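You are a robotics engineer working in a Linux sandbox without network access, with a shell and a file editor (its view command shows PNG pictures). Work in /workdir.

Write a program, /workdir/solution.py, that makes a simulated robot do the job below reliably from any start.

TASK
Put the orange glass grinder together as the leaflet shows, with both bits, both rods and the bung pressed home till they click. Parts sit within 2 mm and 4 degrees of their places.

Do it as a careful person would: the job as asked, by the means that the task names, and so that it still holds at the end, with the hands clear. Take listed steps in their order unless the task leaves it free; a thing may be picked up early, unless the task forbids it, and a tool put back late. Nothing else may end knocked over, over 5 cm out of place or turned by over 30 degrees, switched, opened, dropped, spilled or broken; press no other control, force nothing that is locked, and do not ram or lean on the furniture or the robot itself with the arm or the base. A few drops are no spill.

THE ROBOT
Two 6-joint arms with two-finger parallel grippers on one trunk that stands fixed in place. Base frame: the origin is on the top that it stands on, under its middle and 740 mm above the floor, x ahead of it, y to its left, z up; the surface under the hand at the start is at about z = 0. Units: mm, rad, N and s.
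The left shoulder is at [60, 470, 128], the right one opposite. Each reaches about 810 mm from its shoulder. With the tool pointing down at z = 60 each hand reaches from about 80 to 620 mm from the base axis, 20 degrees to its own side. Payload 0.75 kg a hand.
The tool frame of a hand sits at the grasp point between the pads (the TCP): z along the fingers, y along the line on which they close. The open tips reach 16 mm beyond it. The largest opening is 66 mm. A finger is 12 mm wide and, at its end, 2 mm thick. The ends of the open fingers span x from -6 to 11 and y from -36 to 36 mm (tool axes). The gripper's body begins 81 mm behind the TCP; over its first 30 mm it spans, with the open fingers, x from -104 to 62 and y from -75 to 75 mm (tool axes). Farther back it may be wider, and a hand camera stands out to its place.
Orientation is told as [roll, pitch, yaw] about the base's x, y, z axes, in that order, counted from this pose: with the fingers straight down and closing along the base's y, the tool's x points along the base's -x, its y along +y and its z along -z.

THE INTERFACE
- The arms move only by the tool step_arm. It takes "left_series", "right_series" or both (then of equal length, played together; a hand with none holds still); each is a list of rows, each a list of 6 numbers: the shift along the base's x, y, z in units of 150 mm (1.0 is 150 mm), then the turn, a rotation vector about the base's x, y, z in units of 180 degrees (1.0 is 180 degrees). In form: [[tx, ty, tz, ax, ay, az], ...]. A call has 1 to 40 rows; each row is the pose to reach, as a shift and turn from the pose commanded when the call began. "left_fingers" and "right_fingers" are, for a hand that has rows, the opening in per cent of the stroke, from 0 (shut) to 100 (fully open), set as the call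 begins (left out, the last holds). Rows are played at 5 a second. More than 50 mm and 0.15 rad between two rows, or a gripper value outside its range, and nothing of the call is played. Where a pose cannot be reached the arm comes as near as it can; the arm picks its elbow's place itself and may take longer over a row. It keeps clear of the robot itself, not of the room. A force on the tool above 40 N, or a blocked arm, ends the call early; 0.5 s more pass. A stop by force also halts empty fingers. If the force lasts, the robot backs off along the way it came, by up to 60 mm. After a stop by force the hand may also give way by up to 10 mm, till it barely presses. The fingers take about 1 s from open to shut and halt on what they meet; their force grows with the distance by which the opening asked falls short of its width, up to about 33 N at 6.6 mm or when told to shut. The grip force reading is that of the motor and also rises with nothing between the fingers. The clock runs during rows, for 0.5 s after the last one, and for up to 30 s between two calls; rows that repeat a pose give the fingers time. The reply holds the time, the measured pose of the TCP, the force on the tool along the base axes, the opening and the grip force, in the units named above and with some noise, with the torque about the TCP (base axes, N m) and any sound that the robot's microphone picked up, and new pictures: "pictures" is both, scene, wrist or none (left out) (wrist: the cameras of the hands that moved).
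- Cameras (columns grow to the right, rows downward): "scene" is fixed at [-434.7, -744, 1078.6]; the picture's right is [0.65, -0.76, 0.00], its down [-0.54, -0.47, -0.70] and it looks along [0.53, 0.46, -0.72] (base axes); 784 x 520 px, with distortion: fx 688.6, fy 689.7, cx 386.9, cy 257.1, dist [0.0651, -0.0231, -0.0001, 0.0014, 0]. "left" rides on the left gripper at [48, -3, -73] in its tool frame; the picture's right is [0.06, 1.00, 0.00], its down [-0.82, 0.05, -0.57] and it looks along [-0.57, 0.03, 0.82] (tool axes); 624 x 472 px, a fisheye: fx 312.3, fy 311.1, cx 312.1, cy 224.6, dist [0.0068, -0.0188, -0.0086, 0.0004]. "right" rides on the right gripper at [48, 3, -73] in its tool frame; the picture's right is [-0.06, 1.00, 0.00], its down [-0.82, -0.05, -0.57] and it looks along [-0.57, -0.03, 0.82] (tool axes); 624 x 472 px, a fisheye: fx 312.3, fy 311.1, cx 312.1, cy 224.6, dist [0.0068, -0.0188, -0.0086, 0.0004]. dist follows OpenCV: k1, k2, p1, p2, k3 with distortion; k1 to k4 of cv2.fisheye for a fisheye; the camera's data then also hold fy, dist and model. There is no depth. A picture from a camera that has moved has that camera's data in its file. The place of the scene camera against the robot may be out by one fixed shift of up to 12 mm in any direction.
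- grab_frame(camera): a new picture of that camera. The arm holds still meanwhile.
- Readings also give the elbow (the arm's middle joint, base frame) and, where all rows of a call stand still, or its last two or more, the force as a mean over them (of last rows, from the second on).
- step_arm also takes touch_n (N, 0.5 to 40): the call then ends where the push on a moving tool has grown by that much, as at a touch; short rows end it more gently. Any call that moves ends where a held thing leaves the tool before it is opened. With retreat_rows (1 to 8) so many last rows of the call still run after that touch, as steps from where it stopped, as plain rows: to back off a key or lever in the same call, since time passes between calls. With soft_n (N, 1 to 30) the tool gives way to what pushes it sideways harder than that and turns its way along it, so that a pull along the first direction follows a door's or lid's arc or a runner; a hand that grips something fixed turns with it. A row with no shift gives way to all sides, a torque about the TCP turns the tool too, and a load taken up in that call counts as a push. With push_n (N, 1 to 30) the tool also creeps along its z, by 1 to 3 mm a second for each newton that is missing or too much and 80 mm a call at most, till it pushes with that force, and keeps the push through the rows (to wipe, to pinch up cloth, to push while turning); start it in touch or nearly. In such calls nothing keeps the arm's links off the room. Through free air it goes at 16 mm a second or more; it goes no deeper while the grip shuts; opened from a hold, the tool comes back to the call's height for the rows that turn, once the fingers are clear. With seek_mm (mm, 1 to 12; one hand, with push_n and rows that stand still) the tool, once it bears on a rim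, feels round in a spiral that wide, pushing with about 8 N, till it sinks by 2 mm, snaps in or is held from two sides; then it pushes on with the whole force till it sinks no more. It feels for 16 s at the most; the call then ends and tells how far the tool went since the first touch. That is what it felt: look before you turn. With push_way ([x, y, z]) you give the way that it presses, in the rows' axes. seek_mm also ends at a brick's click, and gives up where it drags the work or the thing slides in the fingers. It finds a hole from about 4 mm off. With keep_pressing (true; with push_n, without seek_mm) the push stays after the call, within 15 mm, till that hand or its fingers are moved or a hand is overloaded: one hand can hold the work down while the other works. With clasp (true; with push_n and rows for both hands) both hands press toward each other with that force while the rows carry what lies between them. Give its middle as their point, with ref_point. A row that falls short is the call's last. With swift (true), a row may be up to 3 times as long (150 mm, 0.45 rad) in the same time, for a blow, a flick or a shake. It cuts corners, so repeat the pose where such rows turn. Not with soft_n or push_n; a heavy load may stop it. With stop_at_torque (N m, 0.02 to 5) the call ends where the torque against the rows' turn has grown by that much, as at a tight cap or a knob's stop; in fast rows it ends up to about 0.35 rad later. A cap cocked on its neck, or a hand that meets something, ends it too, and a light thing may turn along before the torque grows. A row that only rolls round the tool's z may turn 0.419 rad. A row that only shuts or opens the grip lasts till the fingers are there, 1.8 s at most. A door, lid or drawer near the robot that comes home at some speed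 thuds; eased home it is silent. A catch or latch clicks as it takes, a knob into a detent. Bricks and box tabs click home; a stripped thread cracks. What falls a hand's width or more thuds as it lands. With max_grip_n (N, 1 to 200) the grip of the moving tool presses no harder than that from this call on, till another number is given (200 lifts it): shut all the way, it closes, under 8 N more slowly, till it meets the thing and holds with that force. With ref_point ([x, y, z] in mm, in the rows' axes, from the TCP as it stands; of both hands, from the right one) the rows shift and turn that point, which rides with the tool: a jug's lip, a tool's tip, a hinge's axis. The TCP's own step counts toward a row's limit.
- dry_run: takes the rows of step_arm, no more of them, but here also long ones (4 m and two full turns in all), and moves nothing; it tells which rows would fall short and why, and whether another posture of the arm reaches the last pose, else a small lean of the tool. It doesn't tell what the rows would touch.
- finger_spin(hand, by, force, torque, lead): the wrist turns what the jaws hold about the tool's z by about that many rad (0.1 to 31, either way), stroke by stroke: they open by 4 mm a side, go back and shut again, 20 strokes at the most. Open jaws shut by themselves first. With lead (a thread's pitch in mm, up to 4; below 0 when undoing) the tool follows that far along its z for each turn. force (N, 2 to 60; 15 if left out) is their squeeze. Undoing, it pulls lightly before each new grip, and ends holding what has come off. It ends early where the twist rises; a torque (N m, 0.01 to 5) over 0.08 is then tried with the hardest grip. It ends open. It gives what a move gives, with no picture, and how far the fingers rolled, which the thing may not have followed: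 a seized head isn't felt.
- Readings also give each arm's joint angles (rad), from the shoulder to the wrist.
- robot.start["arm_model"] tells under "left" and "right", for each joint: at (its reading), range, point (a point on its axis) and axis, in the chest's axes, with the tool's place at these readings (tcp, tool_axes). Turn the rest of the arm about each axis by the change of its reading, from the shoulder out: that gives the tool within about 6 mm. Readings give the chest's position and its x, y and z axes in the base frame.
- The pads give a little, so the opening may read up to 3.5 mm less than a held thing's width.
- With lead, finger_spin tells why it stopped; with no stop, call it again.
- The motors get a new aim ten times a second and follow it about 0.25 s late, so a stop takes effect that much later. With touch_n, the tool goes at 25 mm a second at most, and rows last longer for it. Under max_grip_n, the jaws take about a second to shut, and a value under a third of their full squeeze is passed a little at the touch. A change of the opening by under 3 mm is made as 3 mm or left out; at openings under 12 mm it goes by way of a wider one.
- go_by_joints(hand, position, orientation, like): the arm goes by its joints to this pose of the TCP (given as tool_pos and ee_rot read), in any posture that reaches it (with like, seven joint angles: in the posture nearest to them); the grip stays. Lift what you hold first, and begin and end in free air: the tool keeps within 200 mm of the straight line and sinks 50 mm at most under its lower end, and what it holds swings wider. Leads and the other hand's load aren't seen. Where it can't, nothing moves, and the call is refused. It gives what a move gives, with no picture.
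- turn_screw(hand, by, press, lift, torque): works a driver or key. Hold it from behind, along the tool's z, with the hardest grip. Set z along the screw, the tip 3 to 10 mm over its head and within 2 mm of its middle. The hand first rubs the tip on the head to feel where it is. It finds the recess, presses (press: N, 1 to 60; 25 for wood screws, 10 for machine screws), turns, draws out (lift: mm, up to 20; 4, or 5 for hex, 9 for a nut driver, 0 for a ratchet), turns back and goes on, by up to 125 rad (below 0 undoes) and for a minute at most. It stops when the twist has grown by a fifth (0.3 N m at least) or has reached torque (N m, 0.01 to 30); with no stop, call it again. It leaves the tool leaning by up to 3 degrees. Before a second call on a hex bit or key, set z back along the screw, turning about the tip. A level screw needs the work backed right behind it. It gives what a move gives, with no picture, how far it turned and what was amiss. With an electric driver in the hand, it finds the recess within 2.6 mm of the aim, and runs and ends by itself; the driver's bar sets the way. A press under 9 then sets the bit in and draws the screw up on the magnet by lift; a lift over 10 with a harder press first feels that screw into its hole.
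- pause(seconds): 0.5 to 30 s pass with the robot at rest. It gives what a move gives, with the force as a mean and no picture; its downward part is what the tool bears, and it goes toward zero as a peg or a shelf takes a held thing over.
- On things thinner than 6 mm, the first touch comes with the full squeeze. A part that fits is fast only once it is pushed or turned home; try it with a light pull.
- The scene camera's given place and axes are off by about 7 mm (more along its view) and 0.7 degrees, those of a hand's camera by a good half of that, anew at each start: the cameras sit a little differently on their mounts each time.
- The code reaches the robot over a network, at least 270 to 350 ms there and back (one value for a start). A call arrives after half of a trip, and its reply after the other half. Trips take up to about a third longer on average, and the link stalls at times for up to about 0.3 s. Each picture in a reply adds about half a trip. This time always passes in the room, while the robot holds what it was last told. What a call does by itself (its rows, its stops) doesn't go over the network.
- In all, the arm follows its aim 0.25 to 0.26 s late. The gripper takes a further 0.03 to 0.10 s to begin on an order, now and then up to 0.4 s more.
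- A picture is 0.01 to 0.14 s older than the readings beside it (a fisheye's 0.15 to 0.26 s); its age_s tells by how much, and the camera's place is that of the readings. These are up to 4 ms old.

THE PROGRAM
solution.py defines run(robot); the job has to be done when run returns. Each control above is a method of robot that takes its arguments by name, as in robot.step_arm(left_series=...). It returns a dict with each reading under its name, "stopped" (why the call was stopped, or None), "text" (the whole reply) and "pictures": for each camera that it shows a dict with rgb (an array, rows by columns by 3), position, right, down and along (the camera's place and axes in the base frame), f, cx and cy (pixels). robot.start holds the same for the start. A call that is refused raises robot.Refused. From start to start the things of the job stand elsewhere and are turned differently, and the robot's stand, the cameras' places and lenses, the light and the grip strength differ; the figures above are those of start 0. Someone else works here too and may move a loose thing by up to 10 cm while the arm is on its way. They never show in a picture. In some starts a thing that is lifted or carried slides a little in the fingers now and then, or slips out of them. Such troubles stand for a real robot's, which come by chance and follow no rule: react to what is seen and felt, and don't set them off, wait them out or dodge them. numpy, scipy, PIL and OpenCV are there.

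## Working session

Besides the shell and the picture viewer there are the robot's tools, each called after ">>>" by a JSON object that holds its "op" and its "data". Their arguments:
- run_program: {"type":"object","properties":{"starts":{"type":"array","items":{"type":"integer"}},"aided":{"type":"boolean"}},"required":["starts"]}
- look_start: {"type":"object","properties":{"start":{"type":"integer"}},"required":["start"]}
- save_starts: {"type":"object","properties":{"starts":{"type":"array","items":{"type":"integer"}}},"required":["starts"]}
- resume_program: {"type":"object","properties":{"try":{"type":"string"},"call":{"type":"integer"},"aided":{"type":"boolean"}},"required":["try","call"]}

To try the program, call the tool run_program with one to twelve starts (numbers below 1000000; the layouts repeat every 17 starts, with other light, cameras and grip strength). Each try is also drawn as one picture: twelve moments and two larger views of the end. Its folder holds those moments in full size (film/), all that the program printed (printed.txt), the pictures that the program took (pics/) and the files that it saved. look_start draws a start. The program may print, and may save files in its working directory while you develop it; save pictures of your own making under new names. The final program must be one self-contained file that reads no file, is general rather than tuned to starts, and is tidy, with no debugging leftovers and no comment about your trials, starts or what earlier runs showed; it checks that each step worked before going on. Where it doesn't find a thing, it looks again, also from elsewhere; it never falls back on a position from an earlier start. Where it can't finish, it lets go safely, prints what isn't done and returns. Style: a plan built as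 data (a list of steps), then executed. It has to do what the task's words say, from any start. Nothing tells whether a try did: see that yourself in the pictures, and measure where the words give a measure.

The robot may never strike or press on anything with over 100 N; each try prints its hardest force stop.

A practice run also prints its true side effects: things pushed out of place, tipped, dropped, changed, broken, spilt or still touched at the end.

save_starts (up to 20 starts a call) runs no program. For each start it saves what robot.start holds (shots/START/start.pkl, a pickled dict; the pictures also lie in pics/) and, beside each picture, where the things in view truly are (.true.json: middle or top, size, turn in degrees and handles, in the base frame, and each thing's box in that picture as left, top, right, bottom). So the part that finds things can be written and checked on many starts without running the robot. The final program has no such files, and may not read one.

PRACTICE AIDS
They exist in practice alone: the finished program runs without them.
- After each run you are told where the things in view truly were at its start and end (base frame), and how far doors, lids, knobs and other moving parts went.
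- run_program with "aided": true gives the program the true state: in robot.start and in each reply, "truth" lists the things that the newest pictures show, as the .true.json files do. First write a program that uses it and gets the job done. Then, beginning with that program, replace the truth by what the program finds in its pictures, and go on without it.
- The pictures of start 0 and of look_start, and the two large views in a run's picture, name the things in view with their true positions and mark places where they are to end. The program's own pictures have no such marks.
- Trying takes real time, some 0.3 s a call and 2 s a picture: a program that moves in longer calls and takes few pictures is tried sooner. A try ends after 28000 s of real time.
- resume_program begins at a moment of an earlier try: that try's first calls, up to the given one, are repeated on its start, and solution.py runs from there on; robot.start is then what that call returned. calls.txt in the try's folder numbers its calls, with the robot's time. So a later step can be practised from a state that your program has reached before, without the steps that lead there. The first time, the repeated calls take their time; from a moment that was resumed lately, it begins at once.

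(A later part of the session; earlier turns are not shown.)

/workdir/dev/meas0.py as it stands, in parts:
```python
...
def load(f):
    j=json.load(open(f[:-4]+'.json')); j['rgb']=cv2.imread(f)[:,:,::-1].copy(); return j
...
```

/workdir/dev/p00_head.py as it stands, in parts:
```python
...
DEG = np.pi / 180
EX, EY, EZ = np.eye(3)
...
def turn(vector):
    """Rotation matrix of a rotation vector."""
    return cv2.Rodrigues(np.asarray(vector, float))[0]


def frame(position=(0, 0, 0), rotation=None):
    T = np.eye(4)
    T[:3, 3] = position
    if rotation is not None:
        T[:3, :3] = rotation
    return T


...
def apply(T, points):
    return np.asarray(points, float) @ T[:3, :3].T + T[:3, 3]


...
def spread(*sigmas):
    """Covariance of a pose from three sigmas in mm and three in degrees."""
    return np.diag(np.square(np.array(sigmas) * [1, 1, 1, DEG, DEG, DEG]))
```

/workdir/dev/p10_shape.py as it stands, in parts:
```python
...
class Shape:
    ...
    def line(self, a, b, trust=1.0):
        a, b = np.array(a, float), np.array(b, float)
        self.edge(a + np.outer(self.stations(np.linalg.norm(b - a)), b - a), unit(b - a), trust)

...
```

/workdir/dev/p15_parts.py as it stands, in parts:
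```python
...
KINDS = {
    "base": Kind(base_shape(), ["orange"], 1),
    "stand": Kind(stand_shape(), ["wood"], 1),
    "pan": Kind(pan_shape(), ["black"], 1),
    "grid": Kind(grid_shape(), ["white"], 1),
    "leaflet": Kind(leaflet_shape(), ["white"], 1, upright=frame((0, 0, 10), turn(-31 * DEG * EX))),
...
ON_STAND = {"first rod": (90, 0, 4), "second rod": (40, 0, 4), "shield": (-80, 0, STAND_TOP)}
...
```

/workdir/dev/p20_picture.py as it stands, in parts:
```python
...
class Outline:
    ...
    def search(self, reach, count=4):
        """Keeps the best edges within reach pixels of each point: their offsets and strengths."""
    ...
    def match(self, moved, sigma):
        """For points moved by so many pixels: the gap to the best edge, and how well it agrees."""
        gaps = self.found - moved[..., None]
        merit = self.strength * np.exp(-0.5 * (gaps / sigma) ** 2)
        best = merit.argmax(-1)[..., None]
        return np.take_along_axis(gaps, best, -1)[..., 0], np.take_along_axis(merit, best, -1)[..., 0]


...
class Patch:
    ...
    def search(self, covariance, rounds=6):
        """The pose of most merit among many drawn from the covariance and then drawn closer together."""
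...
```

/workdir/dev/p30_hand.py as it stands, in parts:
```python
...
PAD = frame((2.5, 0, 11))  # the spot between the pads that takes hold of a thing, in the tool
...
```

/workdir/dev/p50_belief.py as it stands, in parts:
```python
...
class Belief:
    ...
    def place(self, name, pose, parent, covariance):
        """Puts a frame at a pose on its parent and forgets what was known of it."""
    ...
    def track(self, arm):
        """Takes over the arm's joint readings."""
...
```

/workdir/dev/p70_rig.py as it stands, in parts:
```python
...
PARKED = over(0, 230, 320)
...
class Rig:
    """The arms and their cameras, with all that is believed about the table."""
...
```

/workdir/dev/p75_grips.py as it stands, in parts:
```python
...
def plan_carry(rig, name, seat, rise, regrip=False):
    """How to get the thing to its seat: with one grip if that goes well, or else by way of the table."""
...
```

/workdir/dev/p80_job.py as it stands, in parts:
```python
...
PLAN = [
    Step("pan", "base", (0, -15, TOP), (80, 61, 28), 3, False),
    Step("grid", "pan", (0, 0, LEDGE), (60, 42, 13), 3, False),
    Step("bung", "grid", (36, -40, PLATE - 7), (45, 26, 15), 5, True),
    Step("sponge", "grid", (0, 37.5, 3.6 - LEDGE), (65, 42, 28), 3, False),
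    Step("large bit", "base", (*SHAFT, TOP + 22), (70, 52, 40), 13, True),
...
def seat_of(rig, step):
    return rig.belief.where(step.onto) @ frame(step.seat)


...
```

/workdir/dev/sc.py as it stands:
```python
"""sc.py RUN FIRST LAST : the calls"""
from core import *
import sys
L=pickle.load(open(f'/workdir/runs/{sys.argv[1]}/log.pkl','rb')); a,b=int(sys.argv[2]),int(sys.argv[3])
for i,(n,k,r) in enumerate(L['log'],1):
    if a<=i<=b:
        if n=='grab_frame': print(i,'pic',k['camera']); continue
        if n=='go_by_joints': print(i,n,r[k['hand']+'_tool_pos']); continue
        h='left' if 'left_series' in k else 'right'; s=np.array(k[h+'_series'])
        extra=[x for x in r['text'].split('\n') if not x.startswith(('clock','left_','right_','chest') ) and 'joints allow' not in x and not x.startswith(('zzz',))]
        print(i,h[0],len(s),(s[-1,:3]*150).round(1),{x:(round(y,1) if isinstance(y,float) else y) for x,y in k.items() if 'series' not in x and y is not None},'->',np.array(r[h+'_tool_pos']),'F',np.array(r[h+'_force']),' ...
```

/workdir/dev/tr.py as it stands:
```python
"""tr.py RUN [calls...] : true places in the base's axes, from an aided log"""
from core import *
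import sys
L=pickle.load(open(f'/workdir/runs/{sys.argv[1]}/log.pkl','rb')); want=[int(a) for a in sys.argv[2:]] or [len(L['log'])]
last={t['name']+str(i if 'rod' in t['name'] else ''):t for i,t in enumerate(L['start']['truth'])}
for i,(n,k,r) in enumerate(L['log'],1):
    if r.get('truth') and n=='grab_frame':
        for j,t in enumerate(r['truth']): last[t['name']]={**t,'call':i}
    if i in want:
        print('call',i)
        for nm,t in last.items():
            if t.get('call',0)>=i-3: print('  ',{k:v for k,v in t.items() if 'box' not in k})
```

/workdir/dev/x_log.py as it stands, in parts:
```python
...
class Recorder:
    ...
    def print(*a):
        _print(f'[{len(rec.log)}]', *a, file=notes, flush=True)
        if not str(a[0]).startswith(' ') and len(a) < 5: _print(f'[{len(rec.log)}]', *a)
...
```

```bash
cd /workdir/dev; export OMP_NUM_THREADS=1; python sc.py 017_start3 296 316 | grep -v pic | cut -c1-200; python tr.py 017_start3 298 302 304 306 308 310 312 318 | grep -E "call [0-9]|large|base|grid|sponge" | sed -e "s/'size': [^]]*], //" -e "s/'name': //" -e "s/, 'call.*//" | cut -c1-250;  python sv.py 017_start3 296 318 1.2 c
```

```text
296 r 2 [ 0.9 -0.6 -0. ] {} -> [172.6  -8.9 163.9] F [0.8 3.9 5. ] w 17.3 32.3 
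297 r 2 [ 1.  -0.2  0. ] {} -> [172.8  -9.2 162.8] F [1.  4.  4.2] w 17.3 32.1 
298 r 2 [0.8 0.1 0. ] {} -> [172.9  -9.4 162.3] F [0.5 3.7 3.8] w 17.3 31.3 
299 r 2 [0.7 0.3 0.1] {} -> [173.7  -9.7 161.9] F [-1.1 -1.8  3.1] w 17.3 32.5 
300 r 2 [0.1 0.5 0.1] {} -> [174.1  -9.8 161.4] F [-2.5 -5.1 -0.5] w 17.3 31.9 
301 r 2 [-0.2  0.6  0.1] {} -> [174.1  -9.7 160.8] F [-1.7 -9.8 -2.6] w 17.3 31.9 
303 r 22 [0. 0. 0.] {'push_n': 5, 'push_way': [0, 0, -1], 'soft_n': 2} -> [175.4  -5.4 155.6] F [ 1.2  6.9 11. ] w 16.7 32.2 
305 r 3 [0. 0. 0.] {'push_n': 10, 'push_way': [0, 0, -1], 'seek_mm': 3} -> [173.2 -10.3 129.7] F [-1.5 -6.4 -4.9] w 16.7 32.2 the right tool went since the first touch: [-0.9, -3.7, -20.3] stopped in 
307 r 12 [0. 0. 0.] {'push_n': 14, 'push_way': [0, 0, -1], 'soft_n': 3} -> [172.9  -9.7 125.4] F [-1.3 -4.9 16.7] w 16.7 31.7 
309 r 12 [0. 0. 0.] {'push_n': 21, 'push_way': [0, 0, -1], 'soft_n': 3} -> [173.1  -8.1 121. ] F [-0.6 -1.7 23.6] w 16.7 32.5 
311 r 12 [0. 0. 0.] {'push_n': 29, 'push_way': [0, 0, -1], 'soft_n': 3} -> [173.2  -5.3 114.6] F [-1.3 -3.9 36.8] w 16.6 32.2 
313 r 8 [0. 0. 0.] {'push_n': 1, 'push_way': [0, 0, -1]} -> [173.4  -5.2 114.6] F [0.2 1.1 8.2] w 16.6 32.1 
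314 r 7 [-0.3 -1.6 40.5] {} -> [172.2 -12.3 125. ] F [ -1.4  -2.  -10.7] w 16.6 31.7 
315 r 7 [-1.2 -5.2 24.4] {} -> [172.4 -13.1 143.3] F [  3.3  10.  -13.5] w 16.6 32.4 heard: pop
316 r 7 [-0.6 -2.7 26.9] {} -> [171.4 -18.6 173.8] F [-0.2 -1.4 -8.3] w 16.6 32.1 
call 298
call 302
   {'grinder motor base', 'centre': [171.0, -6.0, 63.0], 'yaw': 173.0, 'tilt': 0, 'foot_top_z': [0.0, 126.0]
   {'grinder work grid', 'centre': [173.0, 9.0, 103.0], 'yaw': 173.0, 'tilt': 0, 'foot_top_z': [91.0, 114.0]
   {'wick sponge', 'centre': [169.0, -28.0, 99.0], 'yaw': 173.0, 'tilt': 0, 'foot_top_z': [76.0, 122.0]
   {'large grinding bit', 'centre': [171.0, -10.0, 140.0], 'yaw': -112.0, 'tilt': 0, 'foot_top_z': [129.0, 152.0]
call 304
   {'grinder motor base', 'centre': [171.0, -6.0, 63.0], 'yaw': 173.0, 'tilt': 0, 'foot_top_z': [0.0, 126.0]
   {'grinder work grid', 'centre': [173.0, 9.0, 103.0], 'yaw': 173.0, 'tilt': 0, 'foot_top_z': [91.0, 114.0]
   {'wick sponge', 'centre': [169.0, -28.0, 99.0], 'yaw': 173.0, 'tilt': 0, 'foot_top_z': [76.0, 122.0]
   {'large grinding bit', 'centre': [172.0, -7.0, 136.0], 'yaw': -120.0, 'tilt': 10, 'foot_top_z': [123.0, 149.0]
call 306
   {'grinder motor base', 'centre': [171.0, -5.0, 63.0], 'yaw': 173.0, 'tilt': 0, 'foot_top_z': [0.0, 126.0]
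   {'grinder work grid', 'centre': [173.0, 9.0, 103.0], 'yaw': 173.0, 'tilt': 0, 'foot_top_z': [91.0, 114.0]
   {'wick sponge', 'centre': [169.0, -28.0, 99.0], 'yaw': 173.0, 'tilt': 0, 'foot_top_z': [76.0, 122.0]
   {'large grinding bit', 'centre': [171.0, -11.0, 111.0], 'yaw': -120.0, 'tilt': 1, 'foot_top_z': [100.0, 122.0]
call 308
   {'grinder motor base', 'centre': [171.0, -5.0, 63.0], 'yaw': 173.0, 'tilt': 0, 'foot_top_z': [0.0, 126.0]
   {'grinder work grid', 'centre': [173.0, 9.0, 103.0], 'yaw': 173.0, 'tilt': 0, 'foot_top_z': [91.0, 114.0]
   {'wick sponge', 'centre': [169.0, -28.0, 99.0], 'yaw': 173.0, 'tilt': 0, 'foot_top_z': [76.0, 122.0]
   {'large grinding bit', 'centre': [171.0, -10.0, 105.0], 'yaw': -120.0, 'tilt': 1, 'foot_top_z': [94.0, 117.0]
call 310
   {'grinder motor base', 'centre': [171.0, -5.0, 63.0], 'yaw': 173.0, 'tilt': 0, 'foot_top_z': [0.0, 126.0]
   {'grinder work grid', 'centre': [173.0, 9.0, 103.0], 'yaw': 173.0, 'tilt': 0, 'foot_top_z': [91.0, 114.0]
   {'wick sponge', 'centre': [169.0, -28.0, 99.0], 'yaw': 173.0, 'tilt': 0, 'foot_top_z': [76.0, 122.0]
   {'large grinding bit', 'centre': [171.0, -10.0, 105.0], 'yaw': -120.0, 'tilt': 1, 'foot_top_z': [94.0, 116.0]
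call 312
   {'grinder motor base', 'centre': [171.0, -5.0, 63.0], 'yaw': 173.0, 'tilt': 0, 'foot_top_z': [0.0, 126.0]
   {'grinder work grid', 'centre': [173.0, 10.0, 102.0], 'yaw': 173.0, 'tilt': 0, 'foot_top_z': [91.0, 114.0]
   {'wick sponge', 'centre': [169.0, -28.0, 99.0], 'yaw': 173.0, 'tilt': 0, 'foot_top_z': [76.0, 122.0]
   {'large grinding bit', 'centre': [171.0, -10.0, 105.0], 'yaw': -120.0, 'tilt': 1, 'foot_top_z': [94.0, 116.0]
call 318
302 r grid 0.87 0.86 s324 x1 | base 0.66 0.65 s32 x1 | large bit 0.70 0.12 s60 x0 |
304 r grid 0.87 0.82 s338 x0 | base 0.66 0.69 s29 x3 | large bit 0.62 0.10 s53 x23 |
306 r grid 0.85 0.82 s275 x0 | base 0.42 0.81 s15 x1 | large bit 0.72 0.11 s30 x15 |
308 r grid 0.86 0.80 s267 x1 | base 0.50 0.81 s16 x1 | large bit 0.62 0.09 s19 x4 |
310 r grid 0.86 0.81 s268 x1 | base 0.50 0.67 s18 x1 | large bit 0.69 0.12 s15 x0 |
312 r grid 0.84 0.79 s263 x0 | base 0.46 0.61 s16 x3 | large bit 0.68 0.09 s12 x5 |
```

View /workdir/tmp/a.png

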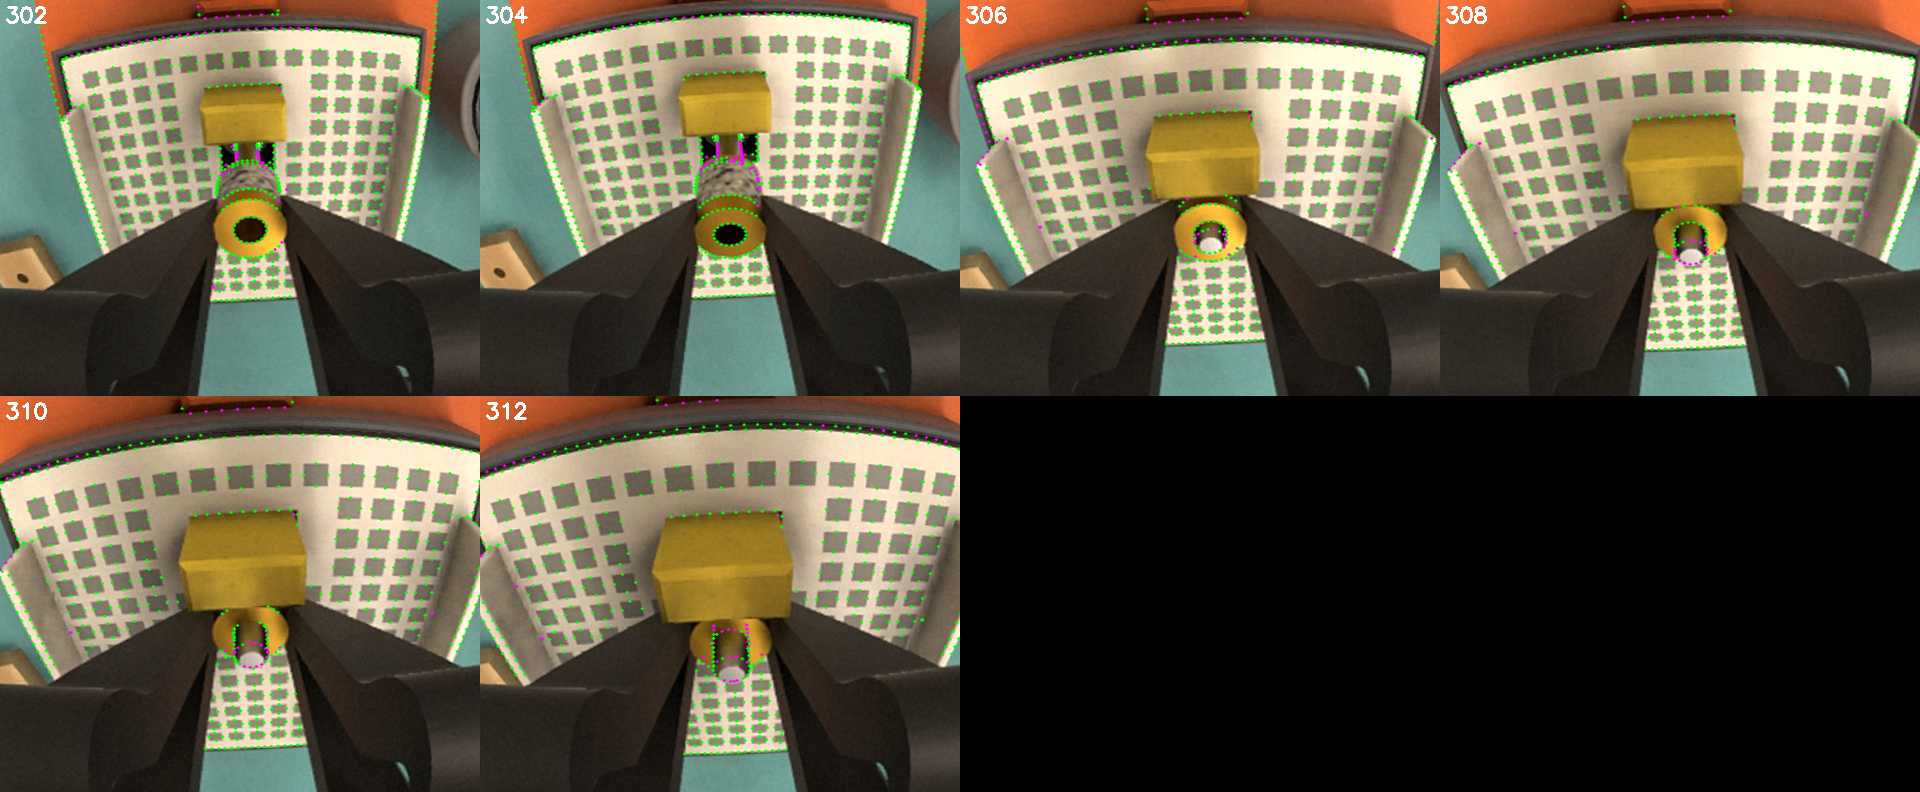

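```bash
cd /workdir/dev; export OMP_NUM_THREADS=1; python - <<'E'
from core import *
for run_ in ['017_start%d'%k for k in (1,2,3,6)]:
    L=pickle.load(open(f'/workdir/runs/{run_}/log.pkl','rb'))
    print(run_,[(i,n[:4],re.search('heard.*',r['text']).group(0)[7:]) for i,(n,k,r) in enumerate(L['log'],1) if 'heard' in r.get('text','')])
print(L['log'][5][0],{k:(v if k!='pictures' and k!='truth' else '...') for k,v in L['log'][5][2].items()})
print([k for k in L['log'][6][2]])
log=[(r,*e) for r in ['018_start%d'%k for k in (1,2,3,6)] for e in pickle.load(open(f'/workdir/runs/{r}/id.pkl','rb'))]
print(np.array([np.diff(e[4][:,2]) for e in log if e[1]=='D']).round(1)[::2])
E
```

```text
017_start1 [(146, 'step', 'snap'), (385, 'step', 'snap'), (434, 'step', 'snap'), (468, 'step', 'snap'), (517, 'step', 'snap')]
017_start2 [(116, 'step', 'snap'), (270, 'step', 'snap')]
017_start3 [(194, 'step', 'snap'), (315, 'step', 'pop')]
017_start6 [(240, 'step', 'snap'), (401, 'step', 'snap'), (443, 'step', 'snap'), (492, 'step', 'snap'), (541, 'step', 'snap')]
grab_frame {'stopped': None, 'text': 'taken', 'taken': '', 'truth': '...', 'pictures': '...'}
['stopped', 'text', 'clock', 'left_tool_pos', 'left_ee_rot', 'left_force', 'left_mean force', 'left_moment', 'left_grip_width', 'left_finger_force', 'left_joint angles', 'left_elbow', 'right_tool_pos', 'right_ee_rot', 'right_force', 'right_mean force', 'right_moment', 'right_grip_width', 'right_finger_force', 'right_joint angles', 'right_elbow', "right joints allow a turn about the tool's z of", 'chest position', 'chest axes', 'truth', 'pictures']
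[[ 1.9  2.1  4.8  2.4  2.3  2.6  3.5  2.5]
 [ 1.6  1.4  4.   0.4  2.7  2.7  3.1  3.5]
 [ 1.9  2.4  2.6 -0.3  2.   5.7  1.   2.9]
 [ 2.7  2.6  1.1  4.2  2.   2.6  2.2  2.5]
 [ 3.4  0.8  2.4  4.2  1.3  1.9  2.3  2.1]
 [ 2.   2.   2.9  1.6  1.2  2.3  0.9  2.7]
 [ 3.4  1.8  2.7  1.9  2.8  2.4  2.5  2.8]
 [ 2.1  0.9  4.   2.9  2.7  2.8  1.5  0.5]
 [ 2.5  2.7  2.   2.3  2.4  2.3  2.   3.3]
 [ 1.1  3.   2.9 -0.2  2.5  1.7  3.3  4.1]
 [ 2.7  2.2  2.2  3.   2.8  2.2  1.5  2.6]
 [ 2.1  1.2  1.4  3.3  3.1  1.6  2.8  1.9]]
```

```bash
cd /workdir/dev; export OMP_NUM_THREADS=1; cat >> core.py <<'E'
TRUE={'grinder motor base':'base','grinder water pan':'pan','grinder work grid':'grid','wick sponge':'sponge','large grinding bit':'large bit','small grinding bit':'small bit','filler bung':'bung','draining stand':'stand','grinder leaflet':'leaflet'}
def layouts():
    out=[]
    for l in open('/workdir/tmp/truth.txt'):
        if l[0]!=' ': out.append({}); continue
        m=re.match(r' +([a-z ]+) (\(.*\)) (\[.*\]) (\S+) (\S+)',l)
        if m[1] in TRUE: out[-1][TRUE[m[1]]]=(eval(m[2]),float(m[4]),float(m[5]))
    return out
def fake_rig(k):
    class R: start=pickle.load(open(f'/workdir/shots/{k}/start.pkl','rb'))
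    rig=Rig(R); b=rig.belief
    for n,(c,yaw,tilt) in layouts()[k].items():
        rest=KINDS[n].rests[0] if not tilt else KINDS[n].rests[2]
        T=frame(rotation=turn(EZ*yaw*DEG))@rest
        if n=='leaflet': T=frame((c[0],c[1],0))@T@frame(); T[:2,3]-=apply(frame(rotation=turn(EZ*yaw*DEG)),(0,90,0))[:2]
        else: T[:2,3]+=np.array(c[:2])-apply(T,KINDS[n].middle)[:2]
        b.place(n,T,None,spread(1,1,1,1,1,1))
    for n,s in ON_STAND.items(): b.place(n,frame(s),'stand',spread(1,1,1,1,1,1))
    for a in rig.arms.values(): a.joints=PARKED.copy(); b.track(a)
    return rig
E
cat > t_plan.py <<'E'
from core import *
import sys,time
for k in map(int,sys.argv[1:]):
    rig=fake_rig(k); b=rig.belief; line=[]
    for st in PLAN:
        try:
            c=plan_carry(rig,st.part,seat_of(rig,st),st.rise if hasattr(st,'rise') else st.halts[0])
            tilt=np.degrees(np.arcsin((c.grip[:3,0])[2]))
            s=f"{st.part[:7]} {c.hand[0]} {c.cost:.1f} t{tilt:.0f}{'*' if c.stopover is not None else ''}"
            if st.part=='large bit': s+=' z%.0f cam%.0f'%((c.grip@PAD)[2,3],(c.spin@c.grip)[1,0])
            line.append(s)
        except Trouble: line.append(st.part+' NONE')
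        b.place(st.part,frame(st.seat),st.onto,spread(1,1,1,1,1,1))
    print(k,' | '.join(line),flush=True)
E
python t_plan.py 0 1 2 3 4 5 6 7 8 > /tmp/p1 & python t_plan.py 9 10 11 12 13 14 15 16 > /tmp/p2; wait; cat /tmp/p1 /tmp/p2
```

```text
0 pan l 0.2 t-15 | grid r 0.3 t0 | bung r 0.3 t-7 | sponge r 0.1 t0 | large b r 0.1 t-7 z13 cam-1 | small b r 0.2 t-7 | first r r 0.1 t-30 | second  l 0.0 t-15 | shield l 1.0 t-45
1 pan l 0.1 t0 | grid r 0.1 t0 | bung r 0.4 t0 | sponge r 0.0 t0 | large b r 0.0 t-7 z13 cam1 | small b r 0.1 t-7 | first r l 0.1 t-30 | second  l 0.1 t-22 | shield l 1.9 t0*
2 pan l 0.1 t-7 | grid r 0.1 t0 | bung l 0.5 t-15 | sponge r 0.1 t-7 | large b r 0.1 t-7 z13 cam-1 | small b r 0.2 t-7 | first r l 0.0 t-22 | second  l 0.0 t-15 | shield l 0.3 t-22
3 pan l 0.0 t0 | grid r 0.3 t0 | bung l 4.9 t-60 | sponge r 0.0 t-7 | large b r 0.3 t0 z13 cam1 | small b r 0.1 t-7 | first r l 0.0 t-15 | second  l 0.0 t-15 | shield l 3.3 t-45*
4 pan l 0.4 t7 | grid r 0.3 t0 | bung l 0.4 t-15 | sponge r 0.1 t-7 | large b r 0.1 t-7 z13 cam-1 | small b r 0.2 t-7 | first r l 0.3 t-37 | second  l 0.0 t-15 | shield l 0.8 t38
5 pan l 0.2 t-7 | grid r 0.1 t0 | bung r 0.3 t0 | sponge r 0.0 t0 | large b r 0.5 t7 z13 cam1 | small b r 0.2 t-7 | first r l 0.1 t-22 | second  l 0.0 t-15 | shield l 0.3 t-22
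6 pan l 0.4 t-15 | grid r 0.1 t0 | bung r 0.3 t-7 | sponge r 0.1 t0 | large b r 0.0 t-7 z13 cam-1 | small b r 0.1 t-7 | first r l 0.0 t-15 | second  l 0.0 t-15 | shield l 0.7 t-30
9 pan l 0.2 t-15 | grid r 0.1 t0 | bung l 1.0 t-22 | sponge r 0.2 t-7 | large b r 0.1 t-7 z13 cam-1 | small b r 0.2 t-7 | first r l 0.4 t-38 | second  l 0.0 t-15 | shield l 0.9 t38
10 pan l 0.2 t-7 | grid r 0.1 t0 | bung l 0.8 t-22 | sponge r 0.8 t-30 | large b r 0.0 t-7 z13 cam-1 | small b r 0.1 t-7 | first r l 0.0 t-15 | second  l 0.0 t-15 | shield l 0.3 t-22
11 pan l 0.0 t0 | grid r 0.8 t-15 | bung l 0.7 t-22 | sponge l 0.4 t-22 | large b r 0.0 t-15 z13 cam1 | small b l 0.2 t-7 | first r l 0.0 t-15 | second  l 0.0 t-15 | shield l 0.3 t-22
12 pan l 0.3 t7 | grid r 0.1 t0 | bung l 1.2 t7 | sponge r 1.1 t22 | large b r 0.1 t-7 z13 cam-1 | small b r 0.2 t-7 | first r r 0.0 t-15 | second  r 0.0 t-22 | shield l 0.2 t-15
13 pan l 0.0 t0 | grid r 0.2 t0 | bung l 0.3 t-7 | sponge r 0.4 t-15 | large b r 0.3 t-22 z13 cam-1 | small b r 0.3 t-15 | first r l 0.0 t-15 | second  l 0.0 t-15 | shield l 0.2 t-15
14 pan l 0.2 t7 | grid r 0.2 t0 | bung l 0.7 t7 | sponge r 0.6 t30 | large b l 0.1 t-22 z13 cam-1 | small b r 0.4 t-22 | first r l 0.0 t-15 | second  l 0.0 t-15 | shield l 0.4 t-22
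15 pan l 0.1 t0 | grid r 0.2 t0 | bung NONE | sponge r 0.1 t-7 | large b r 0.0 t-15 z13 cam1 | small b r 0.1 t-7 | first r l 0.0 t-15 | second  l 0.0 t-15 | shield l 2.9 t-45*
16 pan l 0.3 t-7 | grid r 0.2 t0 | bung l 0.3 t-7 | sponge r 0.1 t0 | large b r 0.1 t-7 z13 cam-1 | small b r 0.4 t0 | first r l 0.1 t-22 | second  l 0.0 t-15 | shield l 0.3 t-22Traceback (most recent call last):
  File "/workdir/dev/t_plan.py", line 7, in <module>
    c=plan_carry(rig,st.part,seat_of(rig,st),st.rise if hasattr(st,'rise') else st.halts[0])
  File "/workdir/dev/p75_grips.py", line 93, in plan_carry
    start = None if rig.holder(name) else rig.belief.where(name)
                                          ~~~~~~~~~~~~~~~~^^^^^^
  File "/workdir/dev/p50_belief.py", line 73, in where
    return self.relation(name, seen_from)[0]
           ~~~~~~~~~~~~~^^^^^^^^^^^^^^^^^
  File "/workdir/dev/p50_belief.py", line 68, in relation
    (A, JA), (B, JB) = self.chain(seen_from), self.chain(name)
                                              ~~~~~~~~~~^^^^^^
  File "/workdir/dev/p50_belief.py", line 58, in chain
    T, J = self.chain(self.parent[name])
                      ~~~~~~~~~~~^^^^^^
KeyError: 'large bit'
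```

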